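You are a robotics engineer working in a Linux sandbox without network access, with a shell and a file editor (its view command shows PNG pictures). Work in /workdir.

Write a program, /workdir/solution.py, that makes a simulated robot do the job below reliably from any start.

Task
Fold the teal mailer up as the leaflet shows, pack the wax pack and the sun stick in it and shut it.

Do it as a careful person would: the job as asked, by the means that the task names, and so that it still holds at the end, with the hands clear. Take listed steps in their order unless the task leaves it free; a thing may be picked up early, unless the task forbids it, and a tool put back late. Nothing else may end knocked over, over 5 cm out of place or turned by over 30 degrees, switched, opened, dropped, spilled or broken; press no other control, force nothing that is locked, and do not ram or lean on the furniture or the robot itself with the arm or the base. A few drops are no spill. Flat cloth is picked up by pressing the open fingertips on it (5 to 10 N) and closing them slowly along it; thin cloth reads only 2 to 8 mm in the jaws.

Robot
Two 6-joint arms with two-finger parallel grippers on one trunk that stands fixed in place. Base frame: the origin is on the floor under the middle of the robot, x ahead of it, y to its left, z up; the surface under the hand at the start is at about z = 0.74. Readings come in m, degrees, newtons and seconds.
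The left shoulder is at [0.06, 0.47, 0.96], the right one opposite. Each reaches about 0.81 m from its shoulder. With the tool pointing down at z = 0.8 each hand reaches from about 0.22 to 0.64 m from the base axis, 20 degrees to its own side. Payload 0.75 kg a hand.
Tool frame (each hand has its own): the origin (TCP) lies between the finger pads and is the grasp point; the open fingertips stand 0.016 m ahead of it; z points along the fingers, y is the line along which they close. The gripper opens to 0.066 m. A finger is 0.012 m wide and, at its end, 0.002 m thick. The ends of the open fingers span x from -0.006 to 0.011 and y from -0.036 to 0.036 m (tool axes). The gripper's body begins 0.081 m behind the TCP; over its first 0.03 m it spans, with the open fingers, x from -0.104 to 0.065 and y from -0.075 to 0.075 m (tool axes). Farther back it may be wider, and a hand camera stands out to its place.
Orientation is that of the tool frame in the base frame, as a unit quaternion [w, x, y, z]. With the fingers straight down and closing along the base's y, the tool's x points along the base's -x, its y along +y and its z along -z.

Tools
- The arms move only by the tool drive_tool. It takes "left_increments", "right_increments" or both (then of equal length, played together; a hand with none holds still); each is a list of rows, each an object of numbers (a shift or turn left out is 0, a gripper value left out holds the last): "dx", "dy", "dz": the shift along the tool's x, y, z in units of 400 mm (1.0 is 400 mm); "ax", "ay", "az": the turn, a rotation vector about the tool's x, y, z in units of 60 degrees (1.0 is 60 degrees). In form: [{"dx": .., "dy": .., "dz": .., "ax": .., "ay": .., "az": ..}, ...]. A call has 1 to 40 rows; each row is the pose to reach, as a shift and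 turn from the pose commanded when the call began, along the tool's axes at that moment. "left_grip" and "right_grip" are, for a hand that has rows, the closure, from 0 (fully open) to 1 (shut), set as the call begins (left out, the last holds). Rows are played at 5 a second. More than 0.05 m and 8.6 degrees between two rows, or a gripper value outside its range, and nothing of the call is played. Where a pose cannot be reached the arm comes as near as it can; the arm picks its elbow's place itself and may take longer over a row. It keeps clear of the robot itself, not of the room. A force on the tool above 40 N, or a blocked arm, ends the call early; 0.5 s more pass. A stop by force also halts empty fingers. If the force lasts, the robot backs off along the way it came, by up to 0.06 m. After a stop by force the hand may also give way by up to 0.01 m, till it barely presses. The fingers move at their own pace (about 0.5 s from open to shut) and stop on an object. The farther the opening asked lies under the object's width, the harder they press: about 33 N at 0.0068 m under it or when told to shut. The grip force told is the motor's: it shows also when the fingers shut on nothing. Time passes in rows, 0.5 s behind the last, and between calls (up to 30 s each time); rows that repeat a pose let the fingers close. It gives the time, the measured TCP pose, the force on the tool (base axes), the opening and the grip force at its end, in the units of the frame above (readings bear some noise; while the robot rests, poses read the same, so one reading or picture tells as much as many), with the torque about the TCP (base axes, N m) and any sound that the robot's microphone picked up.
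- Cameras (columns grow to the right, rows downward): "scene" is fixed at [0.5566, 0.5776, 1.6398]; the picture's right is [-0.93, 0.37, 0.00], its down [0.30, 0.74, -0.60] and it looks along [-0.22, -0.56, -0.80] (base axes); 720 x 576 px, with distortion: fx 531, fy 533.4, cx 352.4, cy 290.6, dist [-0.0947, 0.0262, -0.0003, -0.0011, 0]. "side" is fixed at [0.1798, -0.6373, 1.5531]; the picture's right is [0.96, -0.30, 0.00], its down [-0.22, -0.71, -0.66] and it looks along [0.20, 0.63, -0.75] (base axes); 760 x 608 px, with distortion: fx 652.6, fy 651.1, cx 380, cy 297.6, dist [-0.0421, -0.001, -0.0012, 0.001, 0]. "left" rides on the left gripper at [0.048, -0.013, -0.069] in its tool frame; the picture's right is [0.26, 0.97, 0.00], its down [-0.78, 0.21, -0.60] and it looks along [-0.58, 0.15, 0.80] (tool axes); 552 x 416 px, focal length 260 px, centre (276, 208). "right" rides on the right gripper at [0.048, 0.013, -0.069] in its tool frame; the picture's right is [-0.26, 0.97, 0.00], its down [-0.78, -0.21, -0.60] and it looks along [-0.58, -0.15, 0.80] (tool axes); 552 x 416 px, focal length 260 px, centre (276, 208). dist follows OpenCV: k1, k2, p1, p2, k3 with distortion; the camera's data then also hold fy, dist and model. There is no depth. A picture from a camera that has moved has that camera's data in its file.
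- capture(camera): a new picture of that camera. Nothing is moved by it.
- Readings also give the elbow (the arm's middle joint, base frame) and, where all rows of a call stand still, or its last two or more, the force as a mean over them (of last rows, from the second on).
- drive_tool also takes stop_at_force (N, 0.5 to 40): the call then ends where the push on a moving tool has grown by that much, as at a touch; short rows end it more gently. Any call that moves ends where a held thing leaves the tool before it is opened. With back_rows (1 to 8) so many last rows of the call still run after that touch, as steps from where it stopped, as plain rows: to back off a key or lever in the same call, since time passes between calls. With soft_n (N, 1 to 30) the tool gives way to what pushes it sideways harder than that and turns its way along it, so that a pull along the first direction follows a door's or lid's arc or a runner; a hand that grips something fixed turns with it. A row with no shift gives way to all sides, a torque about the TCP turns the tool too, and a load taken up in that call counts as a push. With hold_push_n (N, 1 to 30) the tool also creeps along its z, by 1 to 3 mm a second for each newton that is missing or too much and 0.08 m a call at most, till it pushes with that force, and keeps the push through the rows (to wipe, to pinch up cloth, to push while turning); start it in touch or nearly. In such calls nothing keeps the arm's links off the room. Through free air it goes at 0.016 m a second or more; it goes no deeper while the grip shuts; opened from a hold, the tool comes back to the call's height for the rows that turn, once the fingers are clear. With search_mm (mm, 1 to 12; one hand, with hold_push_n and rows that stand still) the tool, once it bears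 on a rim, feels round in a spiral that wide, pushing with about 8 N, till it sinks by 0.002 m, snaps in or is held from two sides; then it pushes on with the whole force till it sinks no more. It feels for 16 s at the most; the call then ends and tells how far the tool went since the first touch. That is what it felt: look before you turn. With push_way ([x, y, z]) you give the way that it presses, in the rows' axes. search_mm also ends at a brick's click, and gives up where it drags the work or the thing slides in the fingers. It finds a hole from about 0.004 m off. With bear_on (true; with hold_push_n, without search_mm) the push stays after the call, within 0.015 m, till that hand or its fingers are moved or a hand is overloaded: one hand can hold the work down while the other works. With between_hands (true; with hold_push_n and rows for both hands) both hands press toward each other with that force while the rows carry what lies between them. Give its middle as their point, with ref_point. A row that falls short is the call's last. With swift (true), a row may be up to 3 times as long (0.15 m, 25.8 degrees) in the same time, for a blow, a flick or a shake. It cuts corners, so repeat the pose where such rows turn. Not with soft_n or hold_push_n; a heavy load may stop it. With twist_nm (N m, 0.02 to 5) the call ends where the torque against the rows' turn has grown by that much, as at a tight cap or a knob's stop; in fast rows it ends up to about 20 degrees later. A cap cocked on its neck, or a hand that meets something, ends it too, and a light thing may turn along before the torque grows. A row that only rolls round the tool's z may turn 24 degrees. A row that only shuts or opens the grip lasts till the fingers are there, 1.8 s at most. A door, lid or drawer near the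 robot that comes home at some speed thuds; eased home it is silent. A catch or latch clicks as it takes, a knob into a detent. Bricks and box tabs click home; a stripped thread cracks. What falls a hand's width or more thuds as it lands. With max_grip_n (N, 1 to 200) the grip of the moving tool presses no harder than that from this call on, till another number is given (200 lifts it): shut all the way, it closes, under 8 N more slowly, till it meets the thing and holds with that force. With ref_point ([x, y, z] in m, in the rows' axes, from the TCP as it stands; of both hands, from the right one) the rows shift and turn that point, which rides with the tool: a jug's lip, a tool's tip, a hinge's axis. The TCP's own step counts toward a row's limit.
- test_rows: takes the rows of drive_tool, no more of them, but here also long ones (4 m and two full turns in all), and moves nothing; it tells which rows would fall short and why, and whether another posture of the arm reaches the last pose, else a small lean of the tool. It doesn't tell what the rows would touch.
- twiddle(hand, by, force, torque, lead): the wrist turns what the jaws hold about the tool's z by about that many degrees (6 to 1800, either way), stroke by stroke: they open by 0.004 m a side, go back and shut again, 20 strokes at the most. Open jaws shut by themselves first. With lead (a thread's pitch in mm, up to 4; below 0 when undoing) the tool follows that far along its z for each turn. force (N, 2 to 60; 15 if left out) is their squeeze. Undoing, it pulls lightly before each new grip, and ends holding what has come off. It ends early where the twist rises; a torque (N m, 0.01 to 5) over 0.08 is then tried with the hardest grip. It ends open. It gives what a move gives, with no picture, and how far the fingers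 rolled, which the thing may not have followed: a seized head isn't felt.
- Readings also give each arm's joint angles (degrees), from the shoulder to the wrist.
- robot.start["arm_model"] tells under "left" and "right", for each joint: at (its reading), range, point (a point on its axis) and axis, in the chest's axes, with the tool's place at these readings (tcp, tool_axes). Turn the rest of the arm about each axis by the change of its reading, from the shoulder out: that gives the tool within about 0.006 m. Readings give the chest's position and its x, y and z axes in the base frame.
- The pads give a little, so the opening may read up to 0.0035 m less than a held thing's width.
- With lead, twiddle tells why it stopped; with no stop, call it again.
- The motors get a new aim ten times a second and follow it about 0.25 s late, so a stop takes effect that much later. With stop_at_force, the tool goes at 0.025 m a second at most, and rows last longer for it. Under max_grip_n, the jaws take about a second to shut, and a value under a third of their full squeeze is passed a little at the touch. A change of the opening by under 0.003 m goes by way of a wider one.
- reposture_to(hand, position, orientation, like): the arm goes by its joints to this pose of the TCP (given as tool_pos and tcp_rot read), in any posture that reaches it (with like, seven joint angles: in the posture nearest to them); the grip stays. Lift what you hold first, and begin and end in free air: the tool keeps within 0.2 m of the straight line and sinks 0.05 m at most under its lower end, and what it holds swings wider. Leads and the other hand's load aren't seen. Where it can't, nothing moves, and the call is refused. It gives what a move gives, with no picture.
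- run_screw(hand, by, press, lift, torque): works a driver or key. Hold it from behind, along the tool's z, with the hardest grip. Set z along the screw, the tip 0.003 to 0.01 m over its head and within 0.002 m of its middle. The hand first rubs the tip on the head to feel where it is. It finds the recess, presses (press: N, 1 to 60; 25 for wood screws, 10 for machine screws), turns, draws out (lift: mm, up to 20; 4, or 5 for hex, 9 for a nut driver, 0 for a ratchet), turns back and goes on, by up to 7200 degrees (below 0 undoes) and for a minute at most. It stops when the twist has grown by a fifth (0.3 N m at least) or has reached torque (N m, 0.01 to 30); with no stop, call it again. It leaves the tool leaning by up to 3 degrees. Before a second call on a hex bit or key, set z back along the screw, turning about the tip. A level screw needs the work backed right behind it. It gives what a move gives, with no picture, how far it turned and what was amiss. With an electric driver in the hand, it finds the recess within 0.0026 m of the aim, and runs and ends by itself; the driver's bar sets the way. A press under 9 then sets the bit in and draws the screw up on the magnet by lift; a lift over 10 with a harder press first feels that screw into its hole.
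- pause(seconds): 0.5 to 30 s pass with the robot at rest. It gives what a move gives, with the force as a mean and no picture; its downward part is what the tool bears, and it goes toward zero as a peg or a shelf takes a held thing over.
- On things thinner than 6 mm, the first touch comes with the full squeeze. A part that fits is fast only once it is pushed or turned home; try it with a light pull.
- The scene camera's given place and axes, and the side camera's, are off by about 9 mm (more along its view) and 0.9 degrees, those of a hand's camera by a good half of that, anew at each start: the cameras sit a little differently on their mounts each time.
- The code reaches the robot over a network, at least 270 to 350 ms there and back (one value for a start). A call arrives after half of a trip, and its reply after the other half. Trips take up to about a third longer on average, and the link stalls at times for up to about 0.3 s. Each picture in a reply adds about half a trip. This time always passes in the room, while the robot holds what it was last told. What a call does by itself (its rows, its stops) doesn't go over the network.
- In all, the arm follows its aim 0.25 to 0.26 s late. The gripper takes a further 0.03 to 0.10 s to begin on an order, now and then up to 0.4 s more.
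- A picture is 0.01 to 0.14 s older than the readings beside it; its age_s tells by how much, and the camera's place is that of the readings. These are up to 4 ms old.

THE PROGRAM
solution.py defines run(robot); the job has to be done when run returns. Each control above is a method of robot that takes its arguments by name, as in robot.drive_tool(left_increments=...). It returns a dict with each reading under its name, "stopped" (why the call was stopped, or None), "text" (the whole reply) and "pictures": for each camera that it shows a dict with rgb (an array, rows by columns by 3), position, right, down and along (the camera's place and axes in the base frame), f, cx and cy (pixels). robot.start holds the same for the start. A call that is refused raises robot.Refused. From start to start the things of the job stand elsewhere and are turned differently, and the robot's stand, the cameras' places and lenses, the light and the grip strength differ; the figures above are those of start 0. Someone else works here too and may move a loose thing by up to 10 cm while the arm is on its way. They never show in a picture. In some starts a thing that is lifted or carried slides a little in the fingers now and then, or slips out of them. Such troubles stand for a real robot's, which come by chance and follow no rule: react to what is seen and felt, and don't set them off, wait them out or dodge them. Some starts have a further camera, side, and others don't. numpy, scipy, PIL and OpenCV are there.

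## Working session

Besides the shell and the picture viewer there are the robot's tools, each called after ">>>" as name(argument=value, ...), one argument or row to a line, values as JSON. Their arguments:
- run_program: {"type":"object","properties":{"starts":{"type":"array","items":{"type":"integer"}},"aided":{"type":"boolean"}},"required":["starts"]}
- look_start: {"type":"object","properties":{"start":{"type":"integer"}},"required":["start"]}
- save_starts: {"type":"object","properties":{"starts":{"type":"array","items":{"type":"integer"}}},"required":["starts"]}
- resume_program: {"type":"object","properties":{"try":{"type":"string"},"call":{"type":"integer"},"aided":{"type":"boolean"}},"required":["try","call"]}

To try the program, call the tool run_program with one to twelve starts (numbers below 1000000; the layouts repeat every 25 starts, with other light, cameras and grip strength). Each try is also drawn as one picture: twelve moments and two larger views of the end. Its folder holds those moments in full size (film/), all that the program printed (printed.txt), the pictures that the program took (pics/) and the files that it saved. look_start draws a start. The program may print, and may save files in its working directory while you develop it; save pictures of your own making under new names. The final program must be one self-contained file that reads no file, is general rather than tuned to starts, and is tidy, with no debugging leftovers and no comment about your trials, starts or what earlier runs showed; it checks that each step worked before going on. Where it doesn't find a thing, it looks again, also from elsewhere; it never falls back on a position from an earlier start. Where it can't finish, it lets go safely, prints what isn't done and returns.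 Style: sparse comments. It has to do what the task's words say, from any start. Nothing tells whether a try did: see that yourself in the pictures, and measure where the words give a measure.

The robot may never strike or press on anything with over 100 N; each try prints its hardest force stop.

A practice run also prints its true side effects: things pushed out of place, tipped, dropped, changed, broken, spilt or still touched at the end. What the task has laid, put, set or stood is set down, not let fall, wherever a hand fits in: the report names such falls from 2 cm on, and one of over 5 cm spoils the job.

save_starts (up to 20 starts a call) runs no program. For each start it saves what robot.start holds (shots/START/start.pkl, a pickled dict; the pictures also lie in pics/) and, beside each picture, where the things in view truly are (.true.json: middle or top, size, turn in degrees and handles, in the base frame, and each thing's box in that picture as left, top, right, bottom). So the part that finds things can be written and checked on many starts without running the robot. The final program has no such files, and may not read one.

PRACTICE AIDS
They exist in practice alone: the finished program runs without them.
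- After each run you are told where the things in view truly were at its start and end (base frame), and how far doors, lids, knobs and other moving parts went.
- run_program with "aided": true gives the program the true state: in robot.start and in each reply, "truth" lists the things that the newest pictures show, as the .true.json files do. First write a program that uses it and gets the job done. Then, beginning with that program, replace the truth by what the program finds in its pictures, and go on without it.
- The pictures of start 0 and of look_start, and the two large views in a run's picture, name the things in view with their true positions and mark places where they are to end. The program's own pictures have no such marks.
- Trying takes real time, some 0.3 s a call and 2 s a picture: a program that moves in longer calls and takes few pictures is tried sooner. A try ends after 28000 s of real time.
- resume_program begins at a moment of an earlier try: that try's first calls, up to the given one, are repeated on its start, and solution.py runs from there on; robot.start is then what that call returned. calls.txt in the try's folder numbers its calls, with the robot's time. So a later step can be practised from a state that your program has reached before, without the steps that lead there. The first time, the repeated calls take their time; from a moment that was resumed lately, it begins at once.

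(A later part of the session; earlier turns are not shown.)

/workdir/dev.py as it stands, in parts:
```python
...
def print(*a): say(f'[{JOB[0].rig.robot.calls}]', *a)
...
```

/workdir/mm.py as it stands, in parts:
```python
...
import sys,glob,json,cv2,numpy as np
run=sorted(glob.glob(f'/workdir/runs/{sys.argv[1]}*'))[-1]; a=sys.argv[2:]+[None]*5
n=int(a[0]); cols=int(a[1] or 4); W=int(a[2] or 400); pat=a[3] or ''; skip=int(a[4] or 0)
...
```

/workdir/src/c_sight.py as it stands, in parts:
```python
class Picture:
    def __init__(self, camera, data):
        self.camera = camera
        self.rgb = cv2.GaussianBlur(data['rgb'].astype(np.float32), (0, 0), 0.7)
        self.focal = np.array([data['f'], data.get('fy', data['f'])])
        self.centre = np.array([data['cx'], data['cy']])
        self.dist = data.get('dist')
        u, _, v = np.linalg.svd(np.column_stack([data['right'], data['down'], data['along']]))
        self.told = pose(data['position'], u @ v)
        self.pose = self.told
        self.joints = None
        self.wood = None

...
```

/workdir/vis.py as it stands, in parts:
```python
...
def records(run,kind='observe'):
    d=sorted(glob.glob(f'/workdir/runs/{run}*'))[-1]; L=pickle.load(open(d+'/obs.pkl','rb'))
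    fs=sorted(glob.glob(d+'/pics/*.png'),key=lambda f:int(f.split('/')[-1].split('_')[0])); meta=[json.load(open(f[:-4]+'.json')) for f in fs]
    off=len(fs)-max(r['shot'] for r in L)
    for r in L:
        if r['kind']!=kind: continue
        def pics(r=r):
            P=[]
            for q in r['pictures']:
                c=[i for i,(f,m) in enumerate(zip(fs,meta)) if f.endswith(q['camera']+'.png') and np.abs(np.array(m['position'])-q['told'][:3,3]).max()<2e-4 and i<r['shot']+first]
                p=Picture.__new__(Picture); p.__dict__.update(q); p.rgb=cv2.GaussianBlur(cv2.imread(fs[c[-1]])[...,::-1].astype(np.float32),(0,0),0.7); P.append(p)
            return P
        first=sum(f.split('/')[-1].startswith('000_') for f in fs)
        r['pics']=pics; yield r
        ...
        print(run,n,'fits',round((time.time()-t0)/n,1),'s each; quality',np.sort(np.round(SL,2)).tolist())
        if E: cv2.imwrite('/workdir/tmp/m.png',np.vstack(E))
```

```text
truly, at the end (base frame, m): teal mailer middle [0.41, -0.012, 0.741], turned -88.0 degrees; teal mailer left wall top middle [0.407, 0.068, 0.804], turned to 94.1 degrees (shut 90.0, open 0.0); teal mailer right wall top middle [0.412, -0.092, 0.804], turned to 94.1 degrees (shut 90.0, open 0.0); teal mailer left outer wall middle [0.407, 0.072, 0.773], turned to 89.6 degrees (shut 90.0, open 0.0); teal mailer left front ear middle [0.377, 0.067, 0.773], turned to 89.4 degrees (shut 90.0, open 0.0); teal mailer left inner wall middle [0.407, 0.065, 0.773], turned to 85.2 degrees (shut 90.0, open 0.0); teal mailer right outer wall middle [0.412, -0.095, 0.773], turned to 89.6 degrees (shut 90.0, open 0.0); teal mailer right front ear middle [0.382, -0.093, 0.773], turned to 89.4 degrees (shut 90.0, open 0.0); teal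 mailer right inner wall middle [0.412, -0.088, 0.773], turned to 85.2 degrees (shut 90.0, open 0.0); teal mailer right lid wing middle [0.414, -0.082, 0.779], turned to 95.2 degrees (shut 90.0, open 0.0); teal mailer lid middle [0.41, -0.012, 0.802], turned to 91.5 degrees (shut 90.0, open 0.0); teal mailer tuck flap middle [0.363, -0.013, 0.772], turned to 88.0 degrees (shut 90.0, open 0.0); teal mailer front wall middle [0.358, -0.013, 0.773], turned to 84.7 degrees (shut 90.0, open 0.0); teal mailer back wall middle [0.458, -0.01, 0.773], turned to 91.2 degrees (shut 90.0, open 0.0); leaflet middle [0.702, 0.146, 0.873], turned -85.0 degrees
truly, parts that move: teal mailer right lid wing turns from 90 (shut) to 0 (open) degrees: 0 at the start, -0.3 to 172 on the way, 95.2 at the end; teal mailer right back ear turns from 90 (shut) to 0 (open) degrees: 0 at the start, -27.8 to 172 on the way, 89.4 at the end; teal mailer right outer wall turns from 90 (shut) to 0 (open) degrees: -0 at the start, -1.3 to 90.6 on the way, 89.6 at the end; teal mailer lid turns from 90 (shut) to 0 (open) degrees: -0 at the start, -5 to 91.6 on the way, 91.5 at the end; teal mailer right wall top turns from 90 (shut) to 0 (open) degrees: -0 at the start, -0 to 94.6 on the way, 94.1 at the end; teal mailer back wall turns from 90 (shut) to 0 (open) degrees: -0 at the start, -0 to 91.2 on the way, 91.2 at the end; teal mailer right inner wall turns from 90 (shut) to 0 (open) degrees: -0 at the start, -0 to 109.3 on the way, 85.2 at the end; teal mailer tuck flap turns from 90 (shut) to 0 (open) degrees: -0 at the start, -0.7 to 116.3 on the way, 88 at the end
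The mailer is folded, packed and shut.

start 219: the program ran to its end; ended at 1577 s after 679 calls; force stops 1, the hardest at 43 N; side effects: none; picture: runs/070_start219/film.png
truly, at the start (base frame, m): teal mailer middle [0.412, -0.06, 0.741], turned 102.0 degrees; wax pack middle [0.317, 0.288, 0.75], turned 150.0 degrees; teal mailer inside top [0.408, -0.061, 0.743], turned 102.0 degrees; sun stick middle [0.355, -0.314, 0.749], turned -104.0 degrees; teal mailer left back ear middle [0.356, -0.176, 0.741], turned to 0.0 degrees (shut 90.0, open 0.0); teal mailer left wall top middle [0.444, -0.206, 0.741], turned to -0.0 degrees (shut 90.0, open 0.0); teal mailer left outer wall middle [0.436, -0.172, 0.741], turned to -0.0 degrees (shut 90.0, open 0.0); teal mailer left inner wall middle [0.451, -0.239, 0.741], turned to -0.0 degrees (shut 90.0, open 0.0); teal mailer left lid wing middle [0.277, -0.187, 0.741], turned to 0.0 degrees (shut 90.0, open 0.0); teal mailer left front ear middle [0.511, -0.142, 0.741], turned to -0.0 degrees (shut 90.0, open 0.0); teal mailer back wall middle [0.333, -0.077, 0.741], turned to -0.0 degrees (shut 90.0, open 0.0); teal mailer lid middle [0.256, -0.094, 0.741], turned to -0.0 degrees (shut 90.0, open 0.0); teal mailer front wall middle [0.49, -0.043, 0.741], turned to 0.0 degrees (shut 90.0, open 0.0); teal mailer right back ear middle [0.313, 0.022, 0.741], turned to 0.0 degrees (shut 90.0, open 0.0); teal mailer right inner wall middle [0.372, 0.12, 0.741], turned to -0.0 degrees (shut 90.0, open 0.0); teal mailer right lid wing middle [0.236, -0.001, 0.741], turned to 0.0 degrees (shut 90.0, open 0.0)
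truly, at the end (base frame, m): teal mailer middle [0.393, -0.004, 0.741], turned -89.0 degrees; teal mailer left wall top middle [0.391, 0.076, 0.804], turned to 93.5 degrees (shut 90.0, open 0.0); teal mailer right wall top middle [0.395, -0.084, 0.805], turned to 85.1 degrees (shut 90.0, open 0.0); teal mailer left outer wall middle [0.391, 0.08, 0.773], turned to 89.6 degrees (shut 90.0, open 0.0); teal mailer left inner wall middle [0.392, 0.073, 0.773], turned to 85.8 degrees (shut 90.0, open 0.0); teal mailer right outer wall middle [0.395, -0.087, 0.773], turned to 89.6 degrees (shut 90.0, open 0.0); teal mailer right inner wall middle [0.395, -0.08, 0.774], turned to 94.2 degrees (shut 90.0, open 0.0); teal mailer lid middle [0.393, -0.004, 0.802], turned to 91.3 degrees (shut 90.0, open 0.0); teal mailer tuck flap middle [0.347, -0.005, 0.772], turned to 88.2 degrees (shut 90.0, open 0.0); teal mailer front wall middle [0.342, -0.005, 0.773], turned to 86.9 degrees (shut 90.0, open 0.0); teal mailer back wall middle [0.441, -0.003, 0.773], turned to 91.2 degrees (shut 90.0, open 0.0)
truly, parts that move: teal mailer left back ear turns from 90 (shut) to 0 (open) degrees: 0 at the start, -29.8 to 164.5 on the way, 89.4 at the end; teal mailer left wall top turns from 90 (shut) to 0 (open) degrees: -0 at the start, -0 to 99.4 on the way, 93.5 at the end; teal mailer left outer wall turns from 90 (shut) to 0 (open) degrees: -0 at the start, -2.4 to 90.6 on the way, 89.6 at the end; teal mailer left inner wall turns from 90 (shut) to 0 (open) degrees: -0 at the start, -0 to 109.7 on the way, 85.8 at the end; teal mailer left lid wing turns from 90 (shut) to 0 (open) degrees: 0 at the start, 0 to 172 on the way, 91 at the end; teal mailer left front ear turns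 from 90 (shut) to 0 (open) degrees: -0 at the start, -14.1 to 165 on the way, 89.4 at the end; teal mailer back wall turns from 90 (shut) to 0 (open) degrees: -0 at the start, -0.1 to 91.2 on the way, 91.2 at the end; teal mailer lid turns from 90 (shut) to 0 (open) degrees: -0 at the start, -4 to 91.6 on the way, 91.3 at the end
raising the back wall: the right wrist is at its limit
raising the front wall: a move was stopped: stopped in row 8 (left hand): the force on the tool passed its limit at 43 N (the readings are from after the stop); the commanded pose is now the measured one
The mailer is folded, packed and shut.

start 220: the program ran to its end; ended at 1488 s after 691 calls; force stops 0; side effects: none; picture: runs/070_start220/film.png
truly, at the start (base frame, m): teal mailer middle [0.383, -0.073, 0.741], turned -105.0 degrees; wax pack middle [0.322, 0.274, 0.75], turned -65.0 degrees; teal mailer inside top [0.386, -0.074, 0.743], turned -105.0 degrees; sun stick middle [0.463, -0.28, 0.749], turned -32.0 degrees; teal mailer left front ear middle [0.333, 0.046, 0.741], turned to -0.0 degrees (shut 90.0, open 0.0); teal mailer left wall top middle [0.422, 0.072, 0.741], turned to -0.0 degrees (shut 90.0, open 0.0); teal mailer left inner wall middle [0.431, 0.104, 0.741], turned to -0.0 degrees (shut 90.0, open 0.0); teal mailer left outer wall middle [0.413, 0.038, 0.741], turned to -0.0 degrees (shut 90.0, open 0.0); teal mailer right wall top middle [0.343, -0.217, 0.741], turned to -0.0 degrees (shut 90.0, open 0.0); teal mailer right outer wall middle [0.352, -0.184, 0.741], turned to -0.0 degrees (shut 90.0, open 0.0); teal mailer right inner wall middle [0.334, -0.25, 0.741], turned to -0.0 degrees (shut 90.0, open 0.0); teal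 mailer front wall middle [0.305, -0.052, 0.741], turned to 0.0 degrees (shut 90.0, open 0.0); teal mailer right back ear middle [0.432, -0.191, 0.741], turned to 0.0 degrees (shut 90.0, open 0.0); teal mailer left back ear middle [0.485, 0.004, 0.741], turned to 0.0 degrees (shut 90.0, open 0.0); teal mailer right front ear middle [0.28, -0.15, 0.741], turned to -0.0 degrees (shut 90.0, open 0.0); teal mailer right lid wing middle [0.511, -0.206, 0.741], turned to 0.0 degrees (shut 90.0, open 0.0)
truly, at the end (base frame, m): teal mailer middle [0.413, -0.012, 0.741], turned -82.0 degrees; teal mailer left wall top middle [0.401, 0.067, 0.804], turned to 93.7 degrees (shut 90.0, open 0.0); teal mailer right wall top middle [0.424, -0.092, 0.805], turned to 88.5 degrees (shut 90.0, open 0.0); teal mailer left outer wall middle [0.401, 0.07, 0.773], turned to 89.6 degrees (shut 90.0, open 0.0); teal mailer left inner wall middle [0.402, 0.063, 0.773], turned to 85.7 degrees (shut 90.0, open 0.0); teal mailer right front ear middle [0.394, -0.096, 0.773], turned to 89.9 degrees (shut 90.0, open 0.0); teal mailer left lid wing middle [0.404, 0.058, 0.779], turned to 93.6 degrees (shut 90.0, open 0.0); teal mailer left front ear middle [0.371, 0.063, 0.773], turned to 89.4 degrees (shut 90.0, open 0.0); teal mailer right outer wall middle [0.425, -0.095, 0.773], turned to 89.6 degrees (shut 90.0, open 0.0); teal mailer right inner wall middle [0.424, -0.088, 0.774], turned to 90.9 degrees (shut 90.0, open 0.0); teal mailer right lid wing middle [0.425, -0.083, 0.779], turned to 91.1 degrees (shut 90.0, open 0.0); teal mailer lid middle [0.413, -0.012, 0.802], turned to 91.5 degrees (shut 90.0, open 0.0); teal mailer back wall middle [0.46, -0.005, 0.773], turned to 91.2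 degrees (shut 90.0, open 0.0); teal mailer front wall middle [0.362, -0.02, 0.773], turned to 85.7 degrees (shut 90.0, open 0.0); teal mailer tuck flap middle [0.367, -0.019, 0.772], turned to 88.0 degrees (shut 90.0, open 0.0); leaflet middle [0.735, -0.201, 0.873], turned -96.0 degrees
truly, parts that move: teal mailer left front ear turns from 90 (shut) to 0 (open) degrees: -0 at the start, -13.8 to 161.8 on the way, 89.4 at the end; teal mailer left wall top turns from 90 (shut) to 0 (open) degrees: -0 at the start, -0.1 to 99.4 on the way, 93.7 at the end; teal mailer left inner wall turns from 90 (shut) to 0 (open) degrees: -0 at the start, -0 to 107.3 on the way, 85.7 at the end; teal mailer left outer wall turns from 90 (shut) to 0 (open) degrees: -0 at the start, -2.2 to 90.6 on the way, 89.6 at the end; teal mailer right wall top turns from 90 (shut) to 0 (open) degrees: -0 at the start, -0.4 to 99.1 on the way, 88.5 at the end; teal mailer right outer wall turns from 90 (shut) to 0 (open) degrees: -0 at the start, -0.1 to 90.6 on the way, 89.6 at the end; teal mailer right inner wall turns from 90 (shut) to 0 (open) degrees: -0 at the start, -0 to 108.6 on the way, 90.9 at the end; teal mailer front wall turns from 90 (shut) to 0 (open) degrees: 0 at the start, 0 to 142.4 on the way, 85.7 at the end
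making room for the sun stick: the sun stick is no longer there
The mailer is folded, packed and shut.

start 221: the program ran to its end; ended at 1481 s after 648 calls; force stops 0; side effects: none; picture: runs/070_start221/film.png
truly, at the start (base frame, m): teal mailer middle [0.343, -0.077, 0.741], turned -103.0 degrees; wax pack middle [0.525, 0.271, 0.75], turned 118.0 degrees; teal mailer inside top [0.346, -0.077, 0.743], turned -103.0 degrees; sun stick middle [0.588, -0.312, 0.749], turned 152.0 degrees; teal mailer right lid wing middle [0.475, -0.206, 0.741], turned to 0.0 degrees (shut 90.0, open 0.0); teal mailer right back ear middle [0.396, -0.193, 0.741], turned to 0.0 degrees (shut 90.0, open 0.0); teal mailer left inner wall middle [0.385, 0.102, 0.741], turned to -0.0 degrees (shut 90.0, open 0.0); teal mailer left wall top middle [0.377, 0.069, 0.741], turned to -0.0 degrees (shut 90.0, open 0.0); teal mailer right inner wall middle [0.3, -0.255, 0.741], turned to -0.0 degrees (shut 90.0, open 0.0); teal mailer left outer wall middle [0.369, 0.035, 0.741], turned to -0.0 degrees (shut 90.0, open 0.0); teal mailer left front ear middle [0.289, 0.04, 0.741], turned to -0.0 degrees (shut 90.0, open 0.0); teal mailer right wall top middle [0.308, -0.222, 0.741], turned to -0.0 degrees (shut 90.0, open 0.0); teal mailer right outer wall middle [0.316, -0.188, 0.741], turned to -0.0 degrees (shut 90.0, open 0.0); teal mailer lid middle [0.498, -0.114, 0.741], turned to -0.0 degrees (shut 90.0, open 0.0); teal mailer tuck flap middle [0.571, -0.131, 0.741], turned to -0.0 degrees (shut 90.0, open 0.0); teal mailer left back ear middle [0.443, 0.004, 0.741], turned to 0.0 degrees (shut 90.0, open 0.0)
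truly, at the end (base frame, m): teal mailer middle [0.407, -0.006, 0.741], turned -89.0 degrees; teal mailer left wall top middle [0.406, 0.074, 0.805], turned to 89.2 degrees (shut 90.0, open 0.0); teal mailer right wall top middle [0.409, -0.087, 0.805], turned to 88.5 degrees (shut 90.0, open 0.0); teal mailer left outer wall middle [0.406, 0.077, 0.773], turned to 89.6 degrees (shut 90.0, open 0.0); teal mailer right outer wall middle [0.409, -0.09, 0.773], turned to 89.6 degrees (shut 90.0, open 0.0); teal mailer left inner wall middle [0.406, 0.07, 0.774], turned to 90.1 degrees (shut 90.0, open 0.0); teal mailer right inner wall middle [0.409, -0.083, 0.774], turned to 90.8 degrees (shut 90.0, open 0.0); teal mailer lid middle [0.408, -0.006, 0.802], turned to 91.5 degrees (shut 90.0, open 0.0); teal mailer tuck flap middle [0.361, -0.007, 0.772], turned to 88.0 degrees (shut 90.0, open 0.0); teal mailer front wall middle [0.356, -0.007, 0.773], turned to 86.0 degrees (shut 90.0, open 0.0); teal mailer back wall middle [0.456, -0.006, 0.773], turned to 91.2 degrees (shut 90.0, open 0.0); leaflet middle [0.79, -0.184, 0.873], turned -79.0 degrees
truly, parts that move: teal mailer right lid wing turns from 90 (shut) to 0 (open) degrees: 0 at the start, -0.1 to 172 on the way, 91.1 at the end; teal mailer right back ear turns from 90 (shut) to 0 (open) degrees: 0 at the start, -20.6 to 172 on the way, 89.4 at the end; teal mailer left inner wall turns from 90 (shut) to 0 (open) degrees: -0 at the start, -0 to 108.4 on the way, 90.1 at the end; teal mailer left wall top turns from 90 (shut) to 0 (open) degrees: -0 at the start, -0.1 to 98.7 on the way, 89.2 at the end; teal mailer right inner wall turns from 90 (shut) to 0 (open) degrees: -0 at the start, -0 to 108.7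 on the way, 90.8 at the end; teal mailer left outer wall turns from 90 (shut) to 0 (open) degrees: -0 at the start, -8.2 to 90.4 on the way, 89.6 at the end; teal mailer left front ear turns from 90 (shut) to 0 (open) degrees: -0 at the start, -15 to 166.4 on the way, 89.4 at the end; teal mailer right wall top turns from 90 (shut) to 0 (open) degrees: -0 at the start, -0 to 97.8 on the way, 88.5 at the end
The mailer is folded, packed and shut.

start 222: the program ran to its end; ended at 1423 s after 646 calls; force stops 0; side effects: none; picture: runs/070_start222/film.png
truly, at the start (base frame, m): teal mailer middle [0.312, -0.022, 0.741], turned 155.0 degrees; wax pack middle [0.494, 0.284, 0.75], turned -45.0 degrees; teal mailer inside top [0.31, -0.025, 0.743], turned 155.0 degrees; sun stick middle [0.473, -0.297, 0.749], turned 106.0 degrees; teal mailer left lid wing middle [0.332, -0.206, 0.741], turned to 0.0 degrees (shut 90.0, open 0.0); teal mailer left back ear middle [0.371, -0.136, 0.741], turned to 0.0 degrees (shut 90.0, open 0.0); teal mailer left wall top middle [0.448, -0.085, 0.741], turned to -0.0 degrees (shut 90.0, open 0.0); teal mailer left inner wall middle [0.479, -0.099, 0.741], turned to -0.0 degrees (shut 90.0, open 0.0); teal mailer left outer wall middle [0.416, -0.07, 0.741], turned to -0.0 degrees (shut 90.0, open 0.0); teal mailer lid middle [0.245, -0.167, 0.741], turned to -0.0 degrees (shut 90.0, open 0.0); teal mailer back wall middle [0.278, -0.095, 0.741], turned to -0.0 degrees (shut 90.0, open 0.0); teal mailer tuck flap middle [0.214, -0.235, 0.741], turned to -0.0 degrees (shut 90.0, open 0.0); teal mailer left front ear middle [0.437, 0.007, 0.741], turned to -0.0 degrees (shut 90.0, open 0.0); teal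 mailer right front ear middle [0.253, 0.092, 0.741], turned to -0.0 degrees (shut 90.0, open 0.0); teal mailer front wall middle [0.346, 0.051, 0.741], turned to -0.0 degrees (shut 90.0, open 0.0); teal mailer right lid wing middle [0.159, -0.126, 0.741], turned to -0.0 degrees (shut 90.0, open 0.0)
truly, at the end (base frame, m): teal mailer middle [0.408, -0.01, 0.741], turned -89.0 degrees; teal mailer left wall top middle [0.406, 0.07, 0.805], turned to 88.9 degrees (shut 90.0, open 0.0); teal mailer right wall top middle [0.41, -0.091, 0.804], turned to 93.5 degrees (shut 90.0, open 0.0); teal mailer left outer wall middle [0.406, 0.073, 0.773], turned to 89.6 degrees (shut 90.0, open 0.0); teal mailer left inner wall middle [0.406, 0.066, 0.774], turned to 90.4 degrees (shut 90.0, open 0.0); teal mailer left lid wing middle [0.408, 0.061, 0.779], turned to 91.3 degrees (shut 90.0, open 0.0); teal mailer right outer wall middle [0.41, -0.094, 0.773], turned to 89.6 degrees (shut 90.0, open 0.0); teal mailer right inner wall middle [0.41, -0.087, 0.773], turned to 85.9 degrees (shut 90.0, open 0.0); teal mailer right lid wing middle [0.411, -0.082, 0.779], turned to 91.0 degrees (shut 90.0, open 0.0); teal mailer lid middle [0.408, -0.01, 0.802], turned to 91.5 degrees (shut 90.0, open 0.0); teal mailer tuck flap middle [0.361, -0.011, 0.772], turned to 88.1 degrees (shut 90.0, open 0.0); teal mailer front wall middle [0.358, -0.011, 0.773], turned to 87.7 degrees (shut 90.0, open 0.0); teal mailer back wall middle [0.456, -0.009, 0.773], turned to 91.2 degrees (shut 90.0, open 0.0); leaflet middle [0.777, -0.095, 0.873], turned -89.0 degrees
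truly, parts that move: teal mailer left lid wing turns from 90 (shut) to 0 (open) degrees: 0 at the start, 0 to 172 on the way, 91.3 at the end; teal mailer left back ear turns from 90 (shut) to 0 (open) degrees: 0 at the start, -22.2 to 166.9 on the way, 89.4 at the end; teal mailer left wall top turns from 90 (shut) to 0 (open) degrees: -0 at the start, -0.1 to 98.1 on the way, 88.9 at the end; teal mailer left inner wall turns from 90 (shut) to 0 (open) degrees: -0 at the start, -0 to 108.6 on the way, 90.4 at the end; teal mailer left outer wall turns from 90 (shut) to 0 (open) degrees: -0 at the start, -8.4 to 90.8 on the way, 89.6 at the end; teal mailer lid turns from 90 (shut) to 0 (open) degrees: -0 at the start, -3.9 to 91.6 on the way, 91.5 at the end; teal mailer back wall turns from 90 (shut) to 0 (open) degrees: -0 at the start, -0.1 to 91.2 on the way, 91.2 at the end; teal mailer tuck flap turns from 90 (shut) to 0 (open) degrees: -0 at the start, -0.5 to 117.6 on the way, 88.1 at the end
The mailer is folded, packed and shut.

start 223: the program ran to its end; ended at 1512 s after 626 calls; force stops 0; side effects: none; picture: runs/070_start223/film.png
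truly, at the start (base frame, m): teal mailer middle [0.482, -0.038, 0.741], turned 125.0 degrees; wax pack middle [0.367, 0.355, 0.75], turned -121.0 degrees; teal mailer inside top [0.479, -0.04, 0.743], turned 125.0 degrees; sun stick middle [0.364, -0.292, 0.749], turned -38.0 degrees; teal mailer left lid wing middle [0.405, -0.206, 0.741], turned to 0.0 degrees (shut 90.0, open 0.0); teal mailer lid middle [0.351, -0.128, 0.741], turned to -0.0 degrees (shut 90.0, open 0.0); teal mailer tuck flap middle [0.289, -0.171, 0.741], turned to -0.0 degrees (shut 90.0, open 0.0); teal mailer left back ear middle [0.475, -0.166, 0.741], turned to 0.0 degrees (shut 90.0, open 0.0); teal mailer back wall middle [0.416, -0.083, 0.741], turned to -0.0 degrees (shut 90.0, open 0.0); teal mailer right lid wing middle [0.297, -0.05, 0.741], turned to 0.0 degrees (shut 90.0, open 0.0); teal mailer left outer wall middle [0.547, -0.132, 0.741], turned to -0.0 degrees (shut 90.0, open 0.0); teal mailer right back ear middle [0.359, 0.001, 0.741], turned to 0.0 degrees (shut 90.0, open 0.0); teal mailer left wall top middle [0.567, -0.161, 0.741], turned to -0.0 degrees (shut 90.0, open 0.0); teal mailer right inner wall middle [0.378, 0.114, 0.741], turned to -0.0 degrees (shut 90.0, open 0.0); teal mailer left inner wall middle [0.587, -0.189, 0.741], turned to -0.0 degrees (shut 90.0, open 0.0); teal mailer right wall top middle [0.397, 0.086, 0.741], turned to -0.0 degrees (shut 90.0, open 0.0)
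truly, at the end (base frame, m): teal mailer middle [0.4, -0.006, 0.741], turned -89.0 degrees; teal mailer left wall top middle [0.398, 0.075, 0.805], turned to 89.8 degrees (shut 90.0, open 0.0); teal mailer right wall top middle [0.402, -0.086, 0.804], turned to 93.5 degrees (shut 90.0, open 0.0); teal mailer left outer wall middle [0.398, 0.078, 0.773], turned to 89.6 degrees (shut 90.0, open 0.0); teal mailer left front ear middle [0.367, 0.074, 0.773], turned to 89.4 degrees (shut 90.0, open 0.0); teal mailer right front ear middle [0.371, -0.086, 0.773], turned to 89.4 degrees (shut 90.0, open 0.0); teal mailer right outer wall middle [0.402, -0.089, 0.773], turned to 89.6 degrees (shut 90.0, open 0.0); teal mailer left inner wall middle [0.398, 0.071, 0.774], turned to 89.6 degrees (shut 90.0, open 0.0); teal mailer right inner wall middle [0.402, -0.082, 0.773], turned to 85.8 degrees (shut 90.0, open 0.0); teal mailer right lid wing middle [0.404, -0.076, 0.779], turned to 92.6 degrees (shut 90.0, open 0.0); teal mailer lid middle [0.4, -0.006, 0.802], turned to 91.5 degrees (shut 90.0, open 0.0); teal mailer tuck flap middle [0.353, -0.007, 0.772], turned to 88.0 degrees (shut 90.0, open 0.0); teal mailer front wall middle [0.348, -0.007, 0.773], turned to 84.5 degrees (shut 90.0, open 0.0); teal mailer back wall middle [0.448, -0.004, 0.773], turned to 91.2 degrees (shut 90.0, open 0.0); leaflet middle [0.772, -0.112, 0.873], turned -87.0 degrees
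truly, parts that move: teal mailer left lid wing turns from 90 (shut) to 0 (open) degrees: 0 at the start, 0 to 172 on the way, 90.3 at the end; teal mailer lid turns from 90 (shut) to 0 (open) degrees: -0 at the start, -5.7 to 91.6 on the way, 91.5 at the end; teal mailer tuck flap turns from 90 (shut) to 0 (open) degrees: -0 at the start, -0.5 to 117.2 on the way, 88 at the end; teal mailer left back ear turns from 90 (shut) to 0 (open) degrees: 0 at the start, -29.7 to 168.8 on the way, 89.4 at the end; teal mailer back wall turns from 90 (shut) to 0 (open) degrees: -0 at the start, -0.1 to 91.2 on the way, 91.2 at the end; teal mailer right lid wing turns from 90 (shut) to 0 (open) degrees: 0 at the start, -0.7 to 172 on the way, 92.6 at the end; teal mailer left outer wall turns from 90 (shut) to 0 (open) degrees: -0 at the start, -1.7 to 90.6 on the way, 89.6 at the end; teal mailer right back ear turns from 90 (shut) to 0 (open) degrees: 0 at the start, -29.7 to 172 on the way, 89.4 at the end
The mailer is folded, packed and shut.

start 224: the program ran to its end; ended at 1621 s after 712 calls; force stops 0; side effects: none; picture: runs/070_start224/film.png
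truly, at the start (base frame, m): teal mailer middle [0.405, -0.14, 0.741], turned -46.0 degrees; wax pack middle [0.528, 0.328, 0.75], turned 174.0 degrees; teal mailer inside top [0.408, -0.137, 0.743], turned -46.0 degrees; sun stick middle [0.331, -0.313, 0.749], turned 99.0 degrees; teal mailer right front ear middle [0.419, -0.268, 0.741], turned to -0.0 degrees (shut 90.0, open 0.0); teal mailer right wall top middle [0.51, -0.248, 0.741], turned to -0.0 degrees (shut 90.0, open 0.0); teal mailer right outer wall middle [0.485, -0.223, 0.741], turned to -0.0 degrees (shut 90.0, open 0.0); teal mailer right inner wall middle [0.533, -0.272, 0.741], turned to -0.0 degrees (shut 90.0, open 0.0); teal mailer front wall middle [0.348, -0.196, 0.741], turned to 0.0 degrees (shut 90.0, open 0.0); teal mailer right back ear middle [0.532, -0.158, 0.741], turned to 0.0 degrees (shut 90.0, open 0.0); teal mailer left back ear middle [0.392, -0.012, 0.741], turned to 0.0 degrees (shut 90.0, open 0.0); teal mailer left inner wall middle [0.277, -0.008, 0.741], turned to -0.0 degrees (shut 90.0, open 0.0); teal mailer left lid wing middle [0.453, 0.039, 0.741], turned to 0.0 degrees (shut 90.0, open 0.0); teal mailer left wall top middle [0.301, -0.033, 0.741], turned to -0.0 degrees (shut 90.0, open 0.0); teal mailer left outer wall middle [0.325, -0.058, 0.741], turned to -0.0 degrees (shut 90.0, open 0.0); teal mailer back wall middle [0.463, -0.084, 0.741], turned to -0.0 degrees (shut 90.0, open 0.0)
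truly, at the end (base frame, m): teal mailer middle [0.401, -0.015, 0.741], turned -86.0 degrees; teal mailer left wall top middle [0.396, 0.065, 0.804], turned to 94.3 degrees (shut 90.0, open 0.0); teal mailer right wall top middle [0.406, -0.095, 0.804], turned to 94.1 degrees (shut 90.0, open 0.0); teal mailer left outer wall middle [0.396, 0.069, 0.773], turned to 89.6 degrees (shut 90.0, open 0.0); teal mailer left front ear middle [0.366, 0.063, 0.773], turned to 89.4 degrees (shut 90.0, open 0.0); teal mailer left inner wall middle [0.396, 0.062, 0.773], turned to 85.0 degrees (shut 90.0, open 0.0); teal mailer right front ear middle [0.376, -0.097, 0.773], turned to 89.4 degrees (shut 90.0, open 0.0); teal mailer right outer wall middle [0.406, -0.098, 0.773], turned to 89.6 degrees (shut 90.0, open 0.0); teal mailer left lid wing middle [0.398, 0.056, 0.779], turned to 93.4 degrees (shut 90.0, open 0.0); teal mailer right inner wall middle [0.406, -0.091, 0.773], turned to 85.2 degrees (shut 90.0, open 0.0); teal mailer right lid wing middle [0.407, -0.085, 0.779], turned to 93.8 degrees (shut 90.0, open 0.0); teal mailer lid middle [0.401, -0.015, 0.802], turned to 91.5 degrees (shut 90.0, open 0.0); teal mailer tuck flap middle [0.355, -0.018, 0.772], turned to 88.0 degrees (shut 90.0, open 0.0); teal mailer front wall middle [0.349, -0.018, 0.773], turned to 84.7 degrees (shut 90.0, open 0.0); teal mailer back wall middle [0.449, -0.012, 0.773], turned to 91.2 degrees (shut 90.0, open 0.0); leaflet middle [0.756, 0.102, 0.873], turned -80.0 degrees
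truly, parts that move: teal mailer right front ear turns from 90 (shut) to 0 (open) degrees: -0 at the start, -8.8 to 157.2 on the way, 89.4 at the end; teal mailer right wall top turns from 90 (shut) to 0 (open) degrees: -0 at the start, -0 to 99.5 on the way, 94.1 at the end; teal mailer right outer wall turns from 90 (shut) to 0 (open) degrees: -0 at the start, -2.2 to 90.6 on the way, 89.6 at the end; teal mailer right inner wall turns from 90 (shut) to 0 (open) degrees: -0 at the start, -0 to 108.2 on the way, 85.2 at the end; teal mailer front wall turns from 90 (shut) to 0 (open) degrees: 0 at the start, 0 to 140.8 on the way, 84.7 at the end; teal mailer right back ear turns from 90 (shut) to 0 (open) degrees: 0 at the start, -33.6 to 172 on the way, 89.4 at the end; teal mailer left back ear turns from 90 (shut) to 0 (open) degrees: 0 at the start, -31.1 to 171.2 on the way, 89.4 at the end; teal mailer left inner wall turns from 90 (shut) to 0 (open) degrees: -0 at the start, -0 to 109.3 on the way, 85 at the end
folding the left side: the side flap stayed flat
The mailer is folded, packed and shut.
```

```bash
cd /workdir; cat > tmp/ends.py <<'E'
"""ends.py run: for each start the hand's view after the last packing, and the last scene view"""
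import sys,glob,json,cv2,numpy as np
W=266; T=[]
def crop(f,size):
    im=cv2.imread(f); d=json.load(open(f[:-4]+'.json')); p=np.array([0.40,-0.01,0.78])-d['position']; z=p@d['along']
    c=np.array([p@d['right'],p@d['down']])/z*d['f']+[d['cx'],d['cy']]; w=size/z*d['f']
    return cv2.warpAffine(im,np.array([[W/w,0,W/2-c[0]*W/w],[0,W/w,W*3/8-c[1]*W/w]]),(W,W*3//4),flags=cv2.INTER_CUBIC)
for d in sorted(glob.glob(f'/workdir/runs/{sys.argv[1]}*')):
    fs=sorted(glob.glob(d+'/pics/*.png'),key=lambda f:int(f.split('/')[-1].split('_')[0]))
    def above(f):
        if 'left' not in f and 'right' not in f: return False
        m=json.load(open(f[:-4]+'.json')); p=m['position']; return abs(p[1])<0.08 and 0.9<p[2]<0.95 and 0.38<p[0]<0.5
    pk=[f for f in fs if above(f)][-1]
    sc=[f for f in fs if 'scene' in f][-1]; sd=([f for f in fs if 'side' in f] or [sc])[-1]
    for im in (cv2.resize(cv2.imread(pk),(W,W*3//4),interpolation=cv2.INTER_AREA),crop(sc,0.32),crop(sd,0.32)):
        im=np.uint8(255*(im/255.)**0.7); cv2.putText(im,d.split('start')[-1],(2,12),0,0.45,(0,255,255),1); T.append(im)
while len(T)%6: T.append(T[0]*0)
cv2.imwrite('/workdir/tmp/m.png',np.vstack([np.hstack(T[i:i+6]) for i in range(0,len(T),6)]))
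E
python3 tmp/ends.py 070
```

```text
(no output)
```

View /workdir/tmp/m.png

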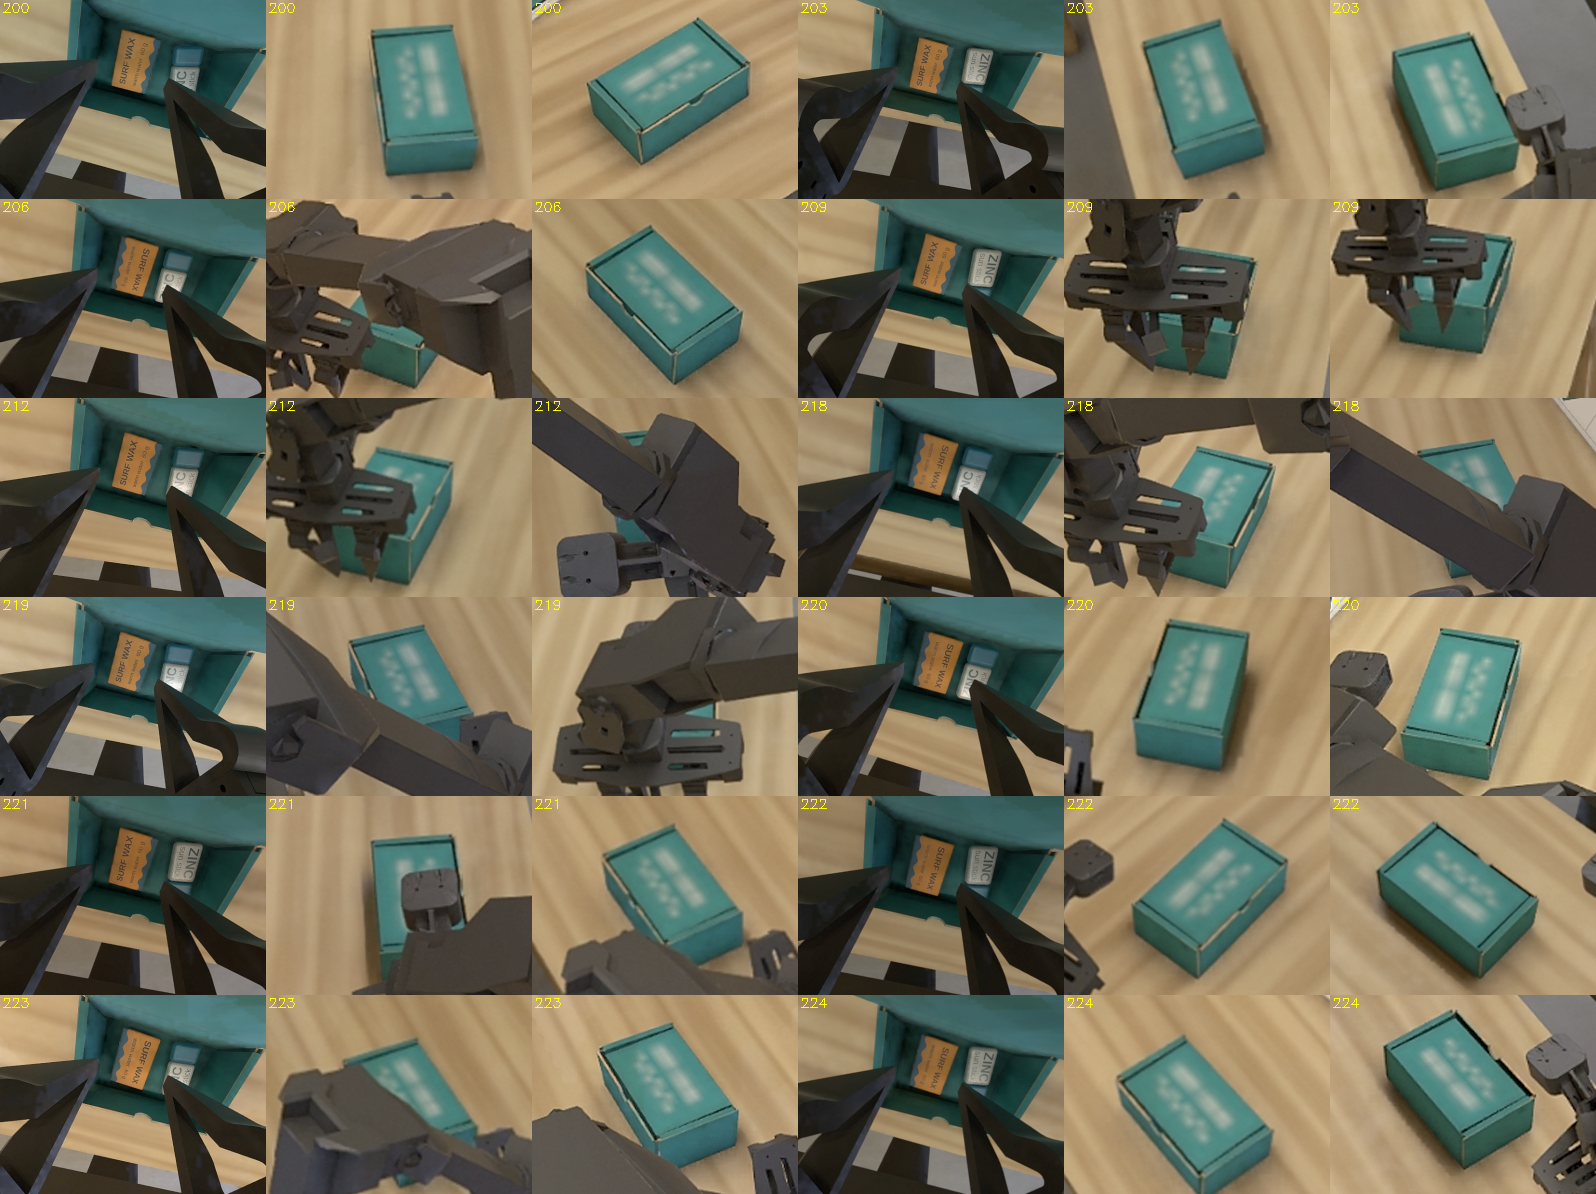

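```bash
cd /workdir; for r in runs/066_* runs/05[0-9]_*; do x=$(sed -n '/== 9/,/== 11/p' $r/full.txt 2>/dev/null | grep -o 'box: .*' | awk '$2<60 && $2>-60 && $3<70 && $3>-70 {printf "(%s %s %s)",$2,$3,$4}'); [ -n "$x" ] && echo "${r#runs/} $x"; done; grep -h -i "left the tool\|slid\|slip" runs/066_*/full.txt | sed 's/\[[0-9]*\]//; s/:[0-9]*//; s/row [0-9]*//' | cut -c1-90 | sort | uniq -c; head -c 600 runs/070_start219/calls.txt; echo; grep -n -i "stop" runs/070_start219/calls.txt | head -5 | cut -c1-250; grep -B3 -A1 "STOP prise" runs/066_start108/full.txt | cut -c1-200
```

```text
066_start102 (6 -26 -178)(4 24 -2)
066_start104 (5 -29 -179)(6 21 180)
066_start105 (2 -30 -178)(0 20 -1)
066_start107 (6 -29 2)(7 21 -2)
066_start108 (3 -27 -179)(1 24 178)
066_start110 (8 -28 2)(3 26 -1)
066_start111 (2 -31 2)(2 21 -1)
066_start113 (5 -30 -179)(4 22 -1)
066_start114 (7 -25 3)(5 26 179)
066_start115 (2 -23 2)(1 26 0)
066_start116 (4 -28 -179)(-1 26 -2)
055_start3 (4 -29 -178)(4 -29 -178)(4 -29 -178)(4 -29 -178)(3 -31 -177)
055_start9 (10 -27 -178)(10 -27 -178)(10 -27 -178)(10 -27 -178)(10 -27 -178)
056_start3 (5 -28 -179)(3 23 -0)
058_start31 (8 -31 1)(8 19 178)
058_start44 (2 -28 4)(3 22 -5)
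058_start58 (1 -29 -180)(2 24 176)
      3     STOP latch_side stopped in  (left hand): the held thing left the tool; the commanded p
      4     STOP latch_side stopped in  (right hand): the held thing left the tool; the commanded 
1 2.6 s drive_tool
2 2.8 s capture
3 3.3 s capture
4 3.9 s capture
5 4.3 s capture
6 8.3 s drive_tool
7 8.6 s capture
8 11.3 s drive_tool
9 11.6 s capture
10 15.2 s drive_tool
11 15.5 s capture
12 18.4 s drive_tool
13 18.7 s capture
14 22.3 s drive_tool
15 22.6 s capture
16 25.2 s drive_tool
17 25.5 s capture
18 29.9 s drive_tool
19 30.1 s capture
20 33.7 s drive_tool
21 36.5 s drive_tool
22 36.8 s capture
23 41.4 s drive_tool
24 41.6 s capture
25 45.9 s drive_tool
26 46.1 s capture
27 49.6 s drive_tool
28 49.9 s capture
29 54.1 s drive_tool
30 54.4 s capture
31 57.3 s drive_tool
32 57.6 s cap
[123] stroke:1128  | 363 -7 2  || err 3.3 -0.0 0.2 
[130] raise_wall:1229  | 363 -7 2  || err 2.9 -0.2 0.2 
[144] lift_wall:1176  | 363 -7 2  || err 2.8 -0.6 0.3 
   [150] STOP prise_up:1152 stopped in row 9 (left hand): the force on the tool passed its limit at 40 N (the readings are from after the stop); the commanded pose is now the mea
[150] raising the back wall: a move was stopped: stopped in row 9 (left hand): the force on the tool passed its limit at 40 N (the readings are from after the stop); the commanded pose is now the meas
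```

```bash
cd /workdir; for r in runs/066_*; do echo -n "${r#runs/066_start}: "; sed -n '/== 0/,/== 3/p' $r/full.txt | grep -E 'sun stick 0|wax pack 0' | awk '{printf "%s(%s,%s,%s) ", substr($2,1,1),$5,$6,$7}'; echo; done; python3 -c "
import json
print(json.load(open('/workdir/runs/070_start209/pics/000_scene.json'))['position'])"
```

```text
101: s(437,-315,164) w(441,336,-147) s(437,-315,164) s(436,-315,163) s(436,-315,163) s(441,-442,128) w(441,336,-149) w(442,337,-149) w(442,337,-149) w(439,432,-130) 
102: s(NOT,FOUND,) s(437,-300,176) w(498,312,-74) s(437,-300,176) s(435,-301,175) s(435,-300,175) s(440,-436,128) w(497,312,-74) w(498,312,104) w(498,312,-77) w(435,429,-132) 
104: s(385,-326,42) w(335,238,-106) s(385,-326,42) s(385,-327,43) s(386,-327,43) s(437,-436,126) w(335,238,-107) w(334,237,-106) w(334,236,-106) w(439,435,-128) 
105: s(278,-330,130) w(308,376,-55) s(278,-330,130) s(281,-328,130) s(282,-328,129) s(437,-440,127) w(308,376,-54) w(308,375,-54) w(308,375,-54) w(436,435,-128) 
107: s(417,-315,-54) w(263,236,-119) s(417,-315,-54) s(416,-315,-54) s(416,-315,-54) s(435,-438,-48) w(264,236,-119) w(264,236,-119) w(263,236,-119) w(436,434,-130) 
108: s(439,-283,160) w(616,244,-144) s(439,-283,160) s(436,-282,158) s(436,-282,158) s(444,-444,124) w(618,244,-143) w(617,246,-149) w(617,246,-149) w(437,444,-130) 
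110: s(436,-327,-50) w(404,369,-140) s(436,-327,-50) s(437,-328,-52) s(437,-328,-52) s(NOT,FOUND,) s(438,-437,-52) w(405,369,-140) w(404,369,-141) w(404,369,-140) w(441,438,-130) 
111: s(351,-324,-94) w(397,258,-163) s(351,-324,-94) s(351,-322,-97) s(351,-322,-96) s(437,-437,-50) w(397,258,-163) w(396,258,16) w(396,258,-163) w(NOT,FOUND,) w(436,434,-130) 
113: s(453,-306,84) w(380,301,-140) s(453,-306,84) s(454,-308,85) s(454,-308,84) s(437,-436,132) w(380,301,-139) w(380,301,-140) w(380,300,-139) w(441,436,-130) 
114: s(342,-289,-44) w(596,213,-9) s(342,-289,-44) s(340,-290,-42) s(340,-290,-43) s(450,-428,-50) w(596,216,-8) w(597,214,-7) w(597,213,-7) w(NOT,FOUND,) w(437,436,-129) 
115: s(372,-321,-162) w(463,295,92) s(372,-321,-162) s(371,-321,-164) s(370,-322,-165) s(437,-435,-53) w(463,295,92) w(464,295,91) w(464,295,91) w(NOT,FOUND,) w(436,437,-132) 
116: s(370,-304,129) w(333,306,-47) s(370,-304,129) s(370,-302,129) s(368,-304,128) s(437,-438,131) w(333,306,-47) w(332,306,-48) w(332,306,-47) w(436,432,82) 
[0.246, 0.7678, 1.3295]
```

```bash
cd /workdir; ls runs/070_start220/pics | grep png | sort -n | sed -n 17,42p | tr '\n' ' '; python3 - <<'E'
import glob,cv2,numpy as np
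fs=sorted(glob.glob('/workdir/runs/070_start220/pics/*.png'),key=lambda f:int(f.split('/')[-1].split('_')[0]))
T=[]
for f in [fs[i] for i in range(20,32)]:
    im=cv2.resize(cv2.imread(f),(400,300),interpolation=cv2.INTER_AREA); cv2.putText(im,f.split('/')[-1],(2,12),0,0.45,(0,255,255),1); T.append(im)
cv2.imwrite('/workdir/tmp/m.png',np.vstack([np.hstack(T[i:i+4]) for i in range(0,12,4)]))
E
```

```text
032_right.png 035_right.png 037_right.png 040_right.png 042_scene.png 043_scene.png 044_side.png 045_left.png 046_right.png 051_right.png 054_right.png 061_scene.png 062_side.png 063_left.png 064_right.png 068_right.png 070_right.png 079_scene.png 080_side.png 081_left.png 082_right.png 086_left.png 089_left.png 097_scene.png 098_side.png 099_left.png 
```

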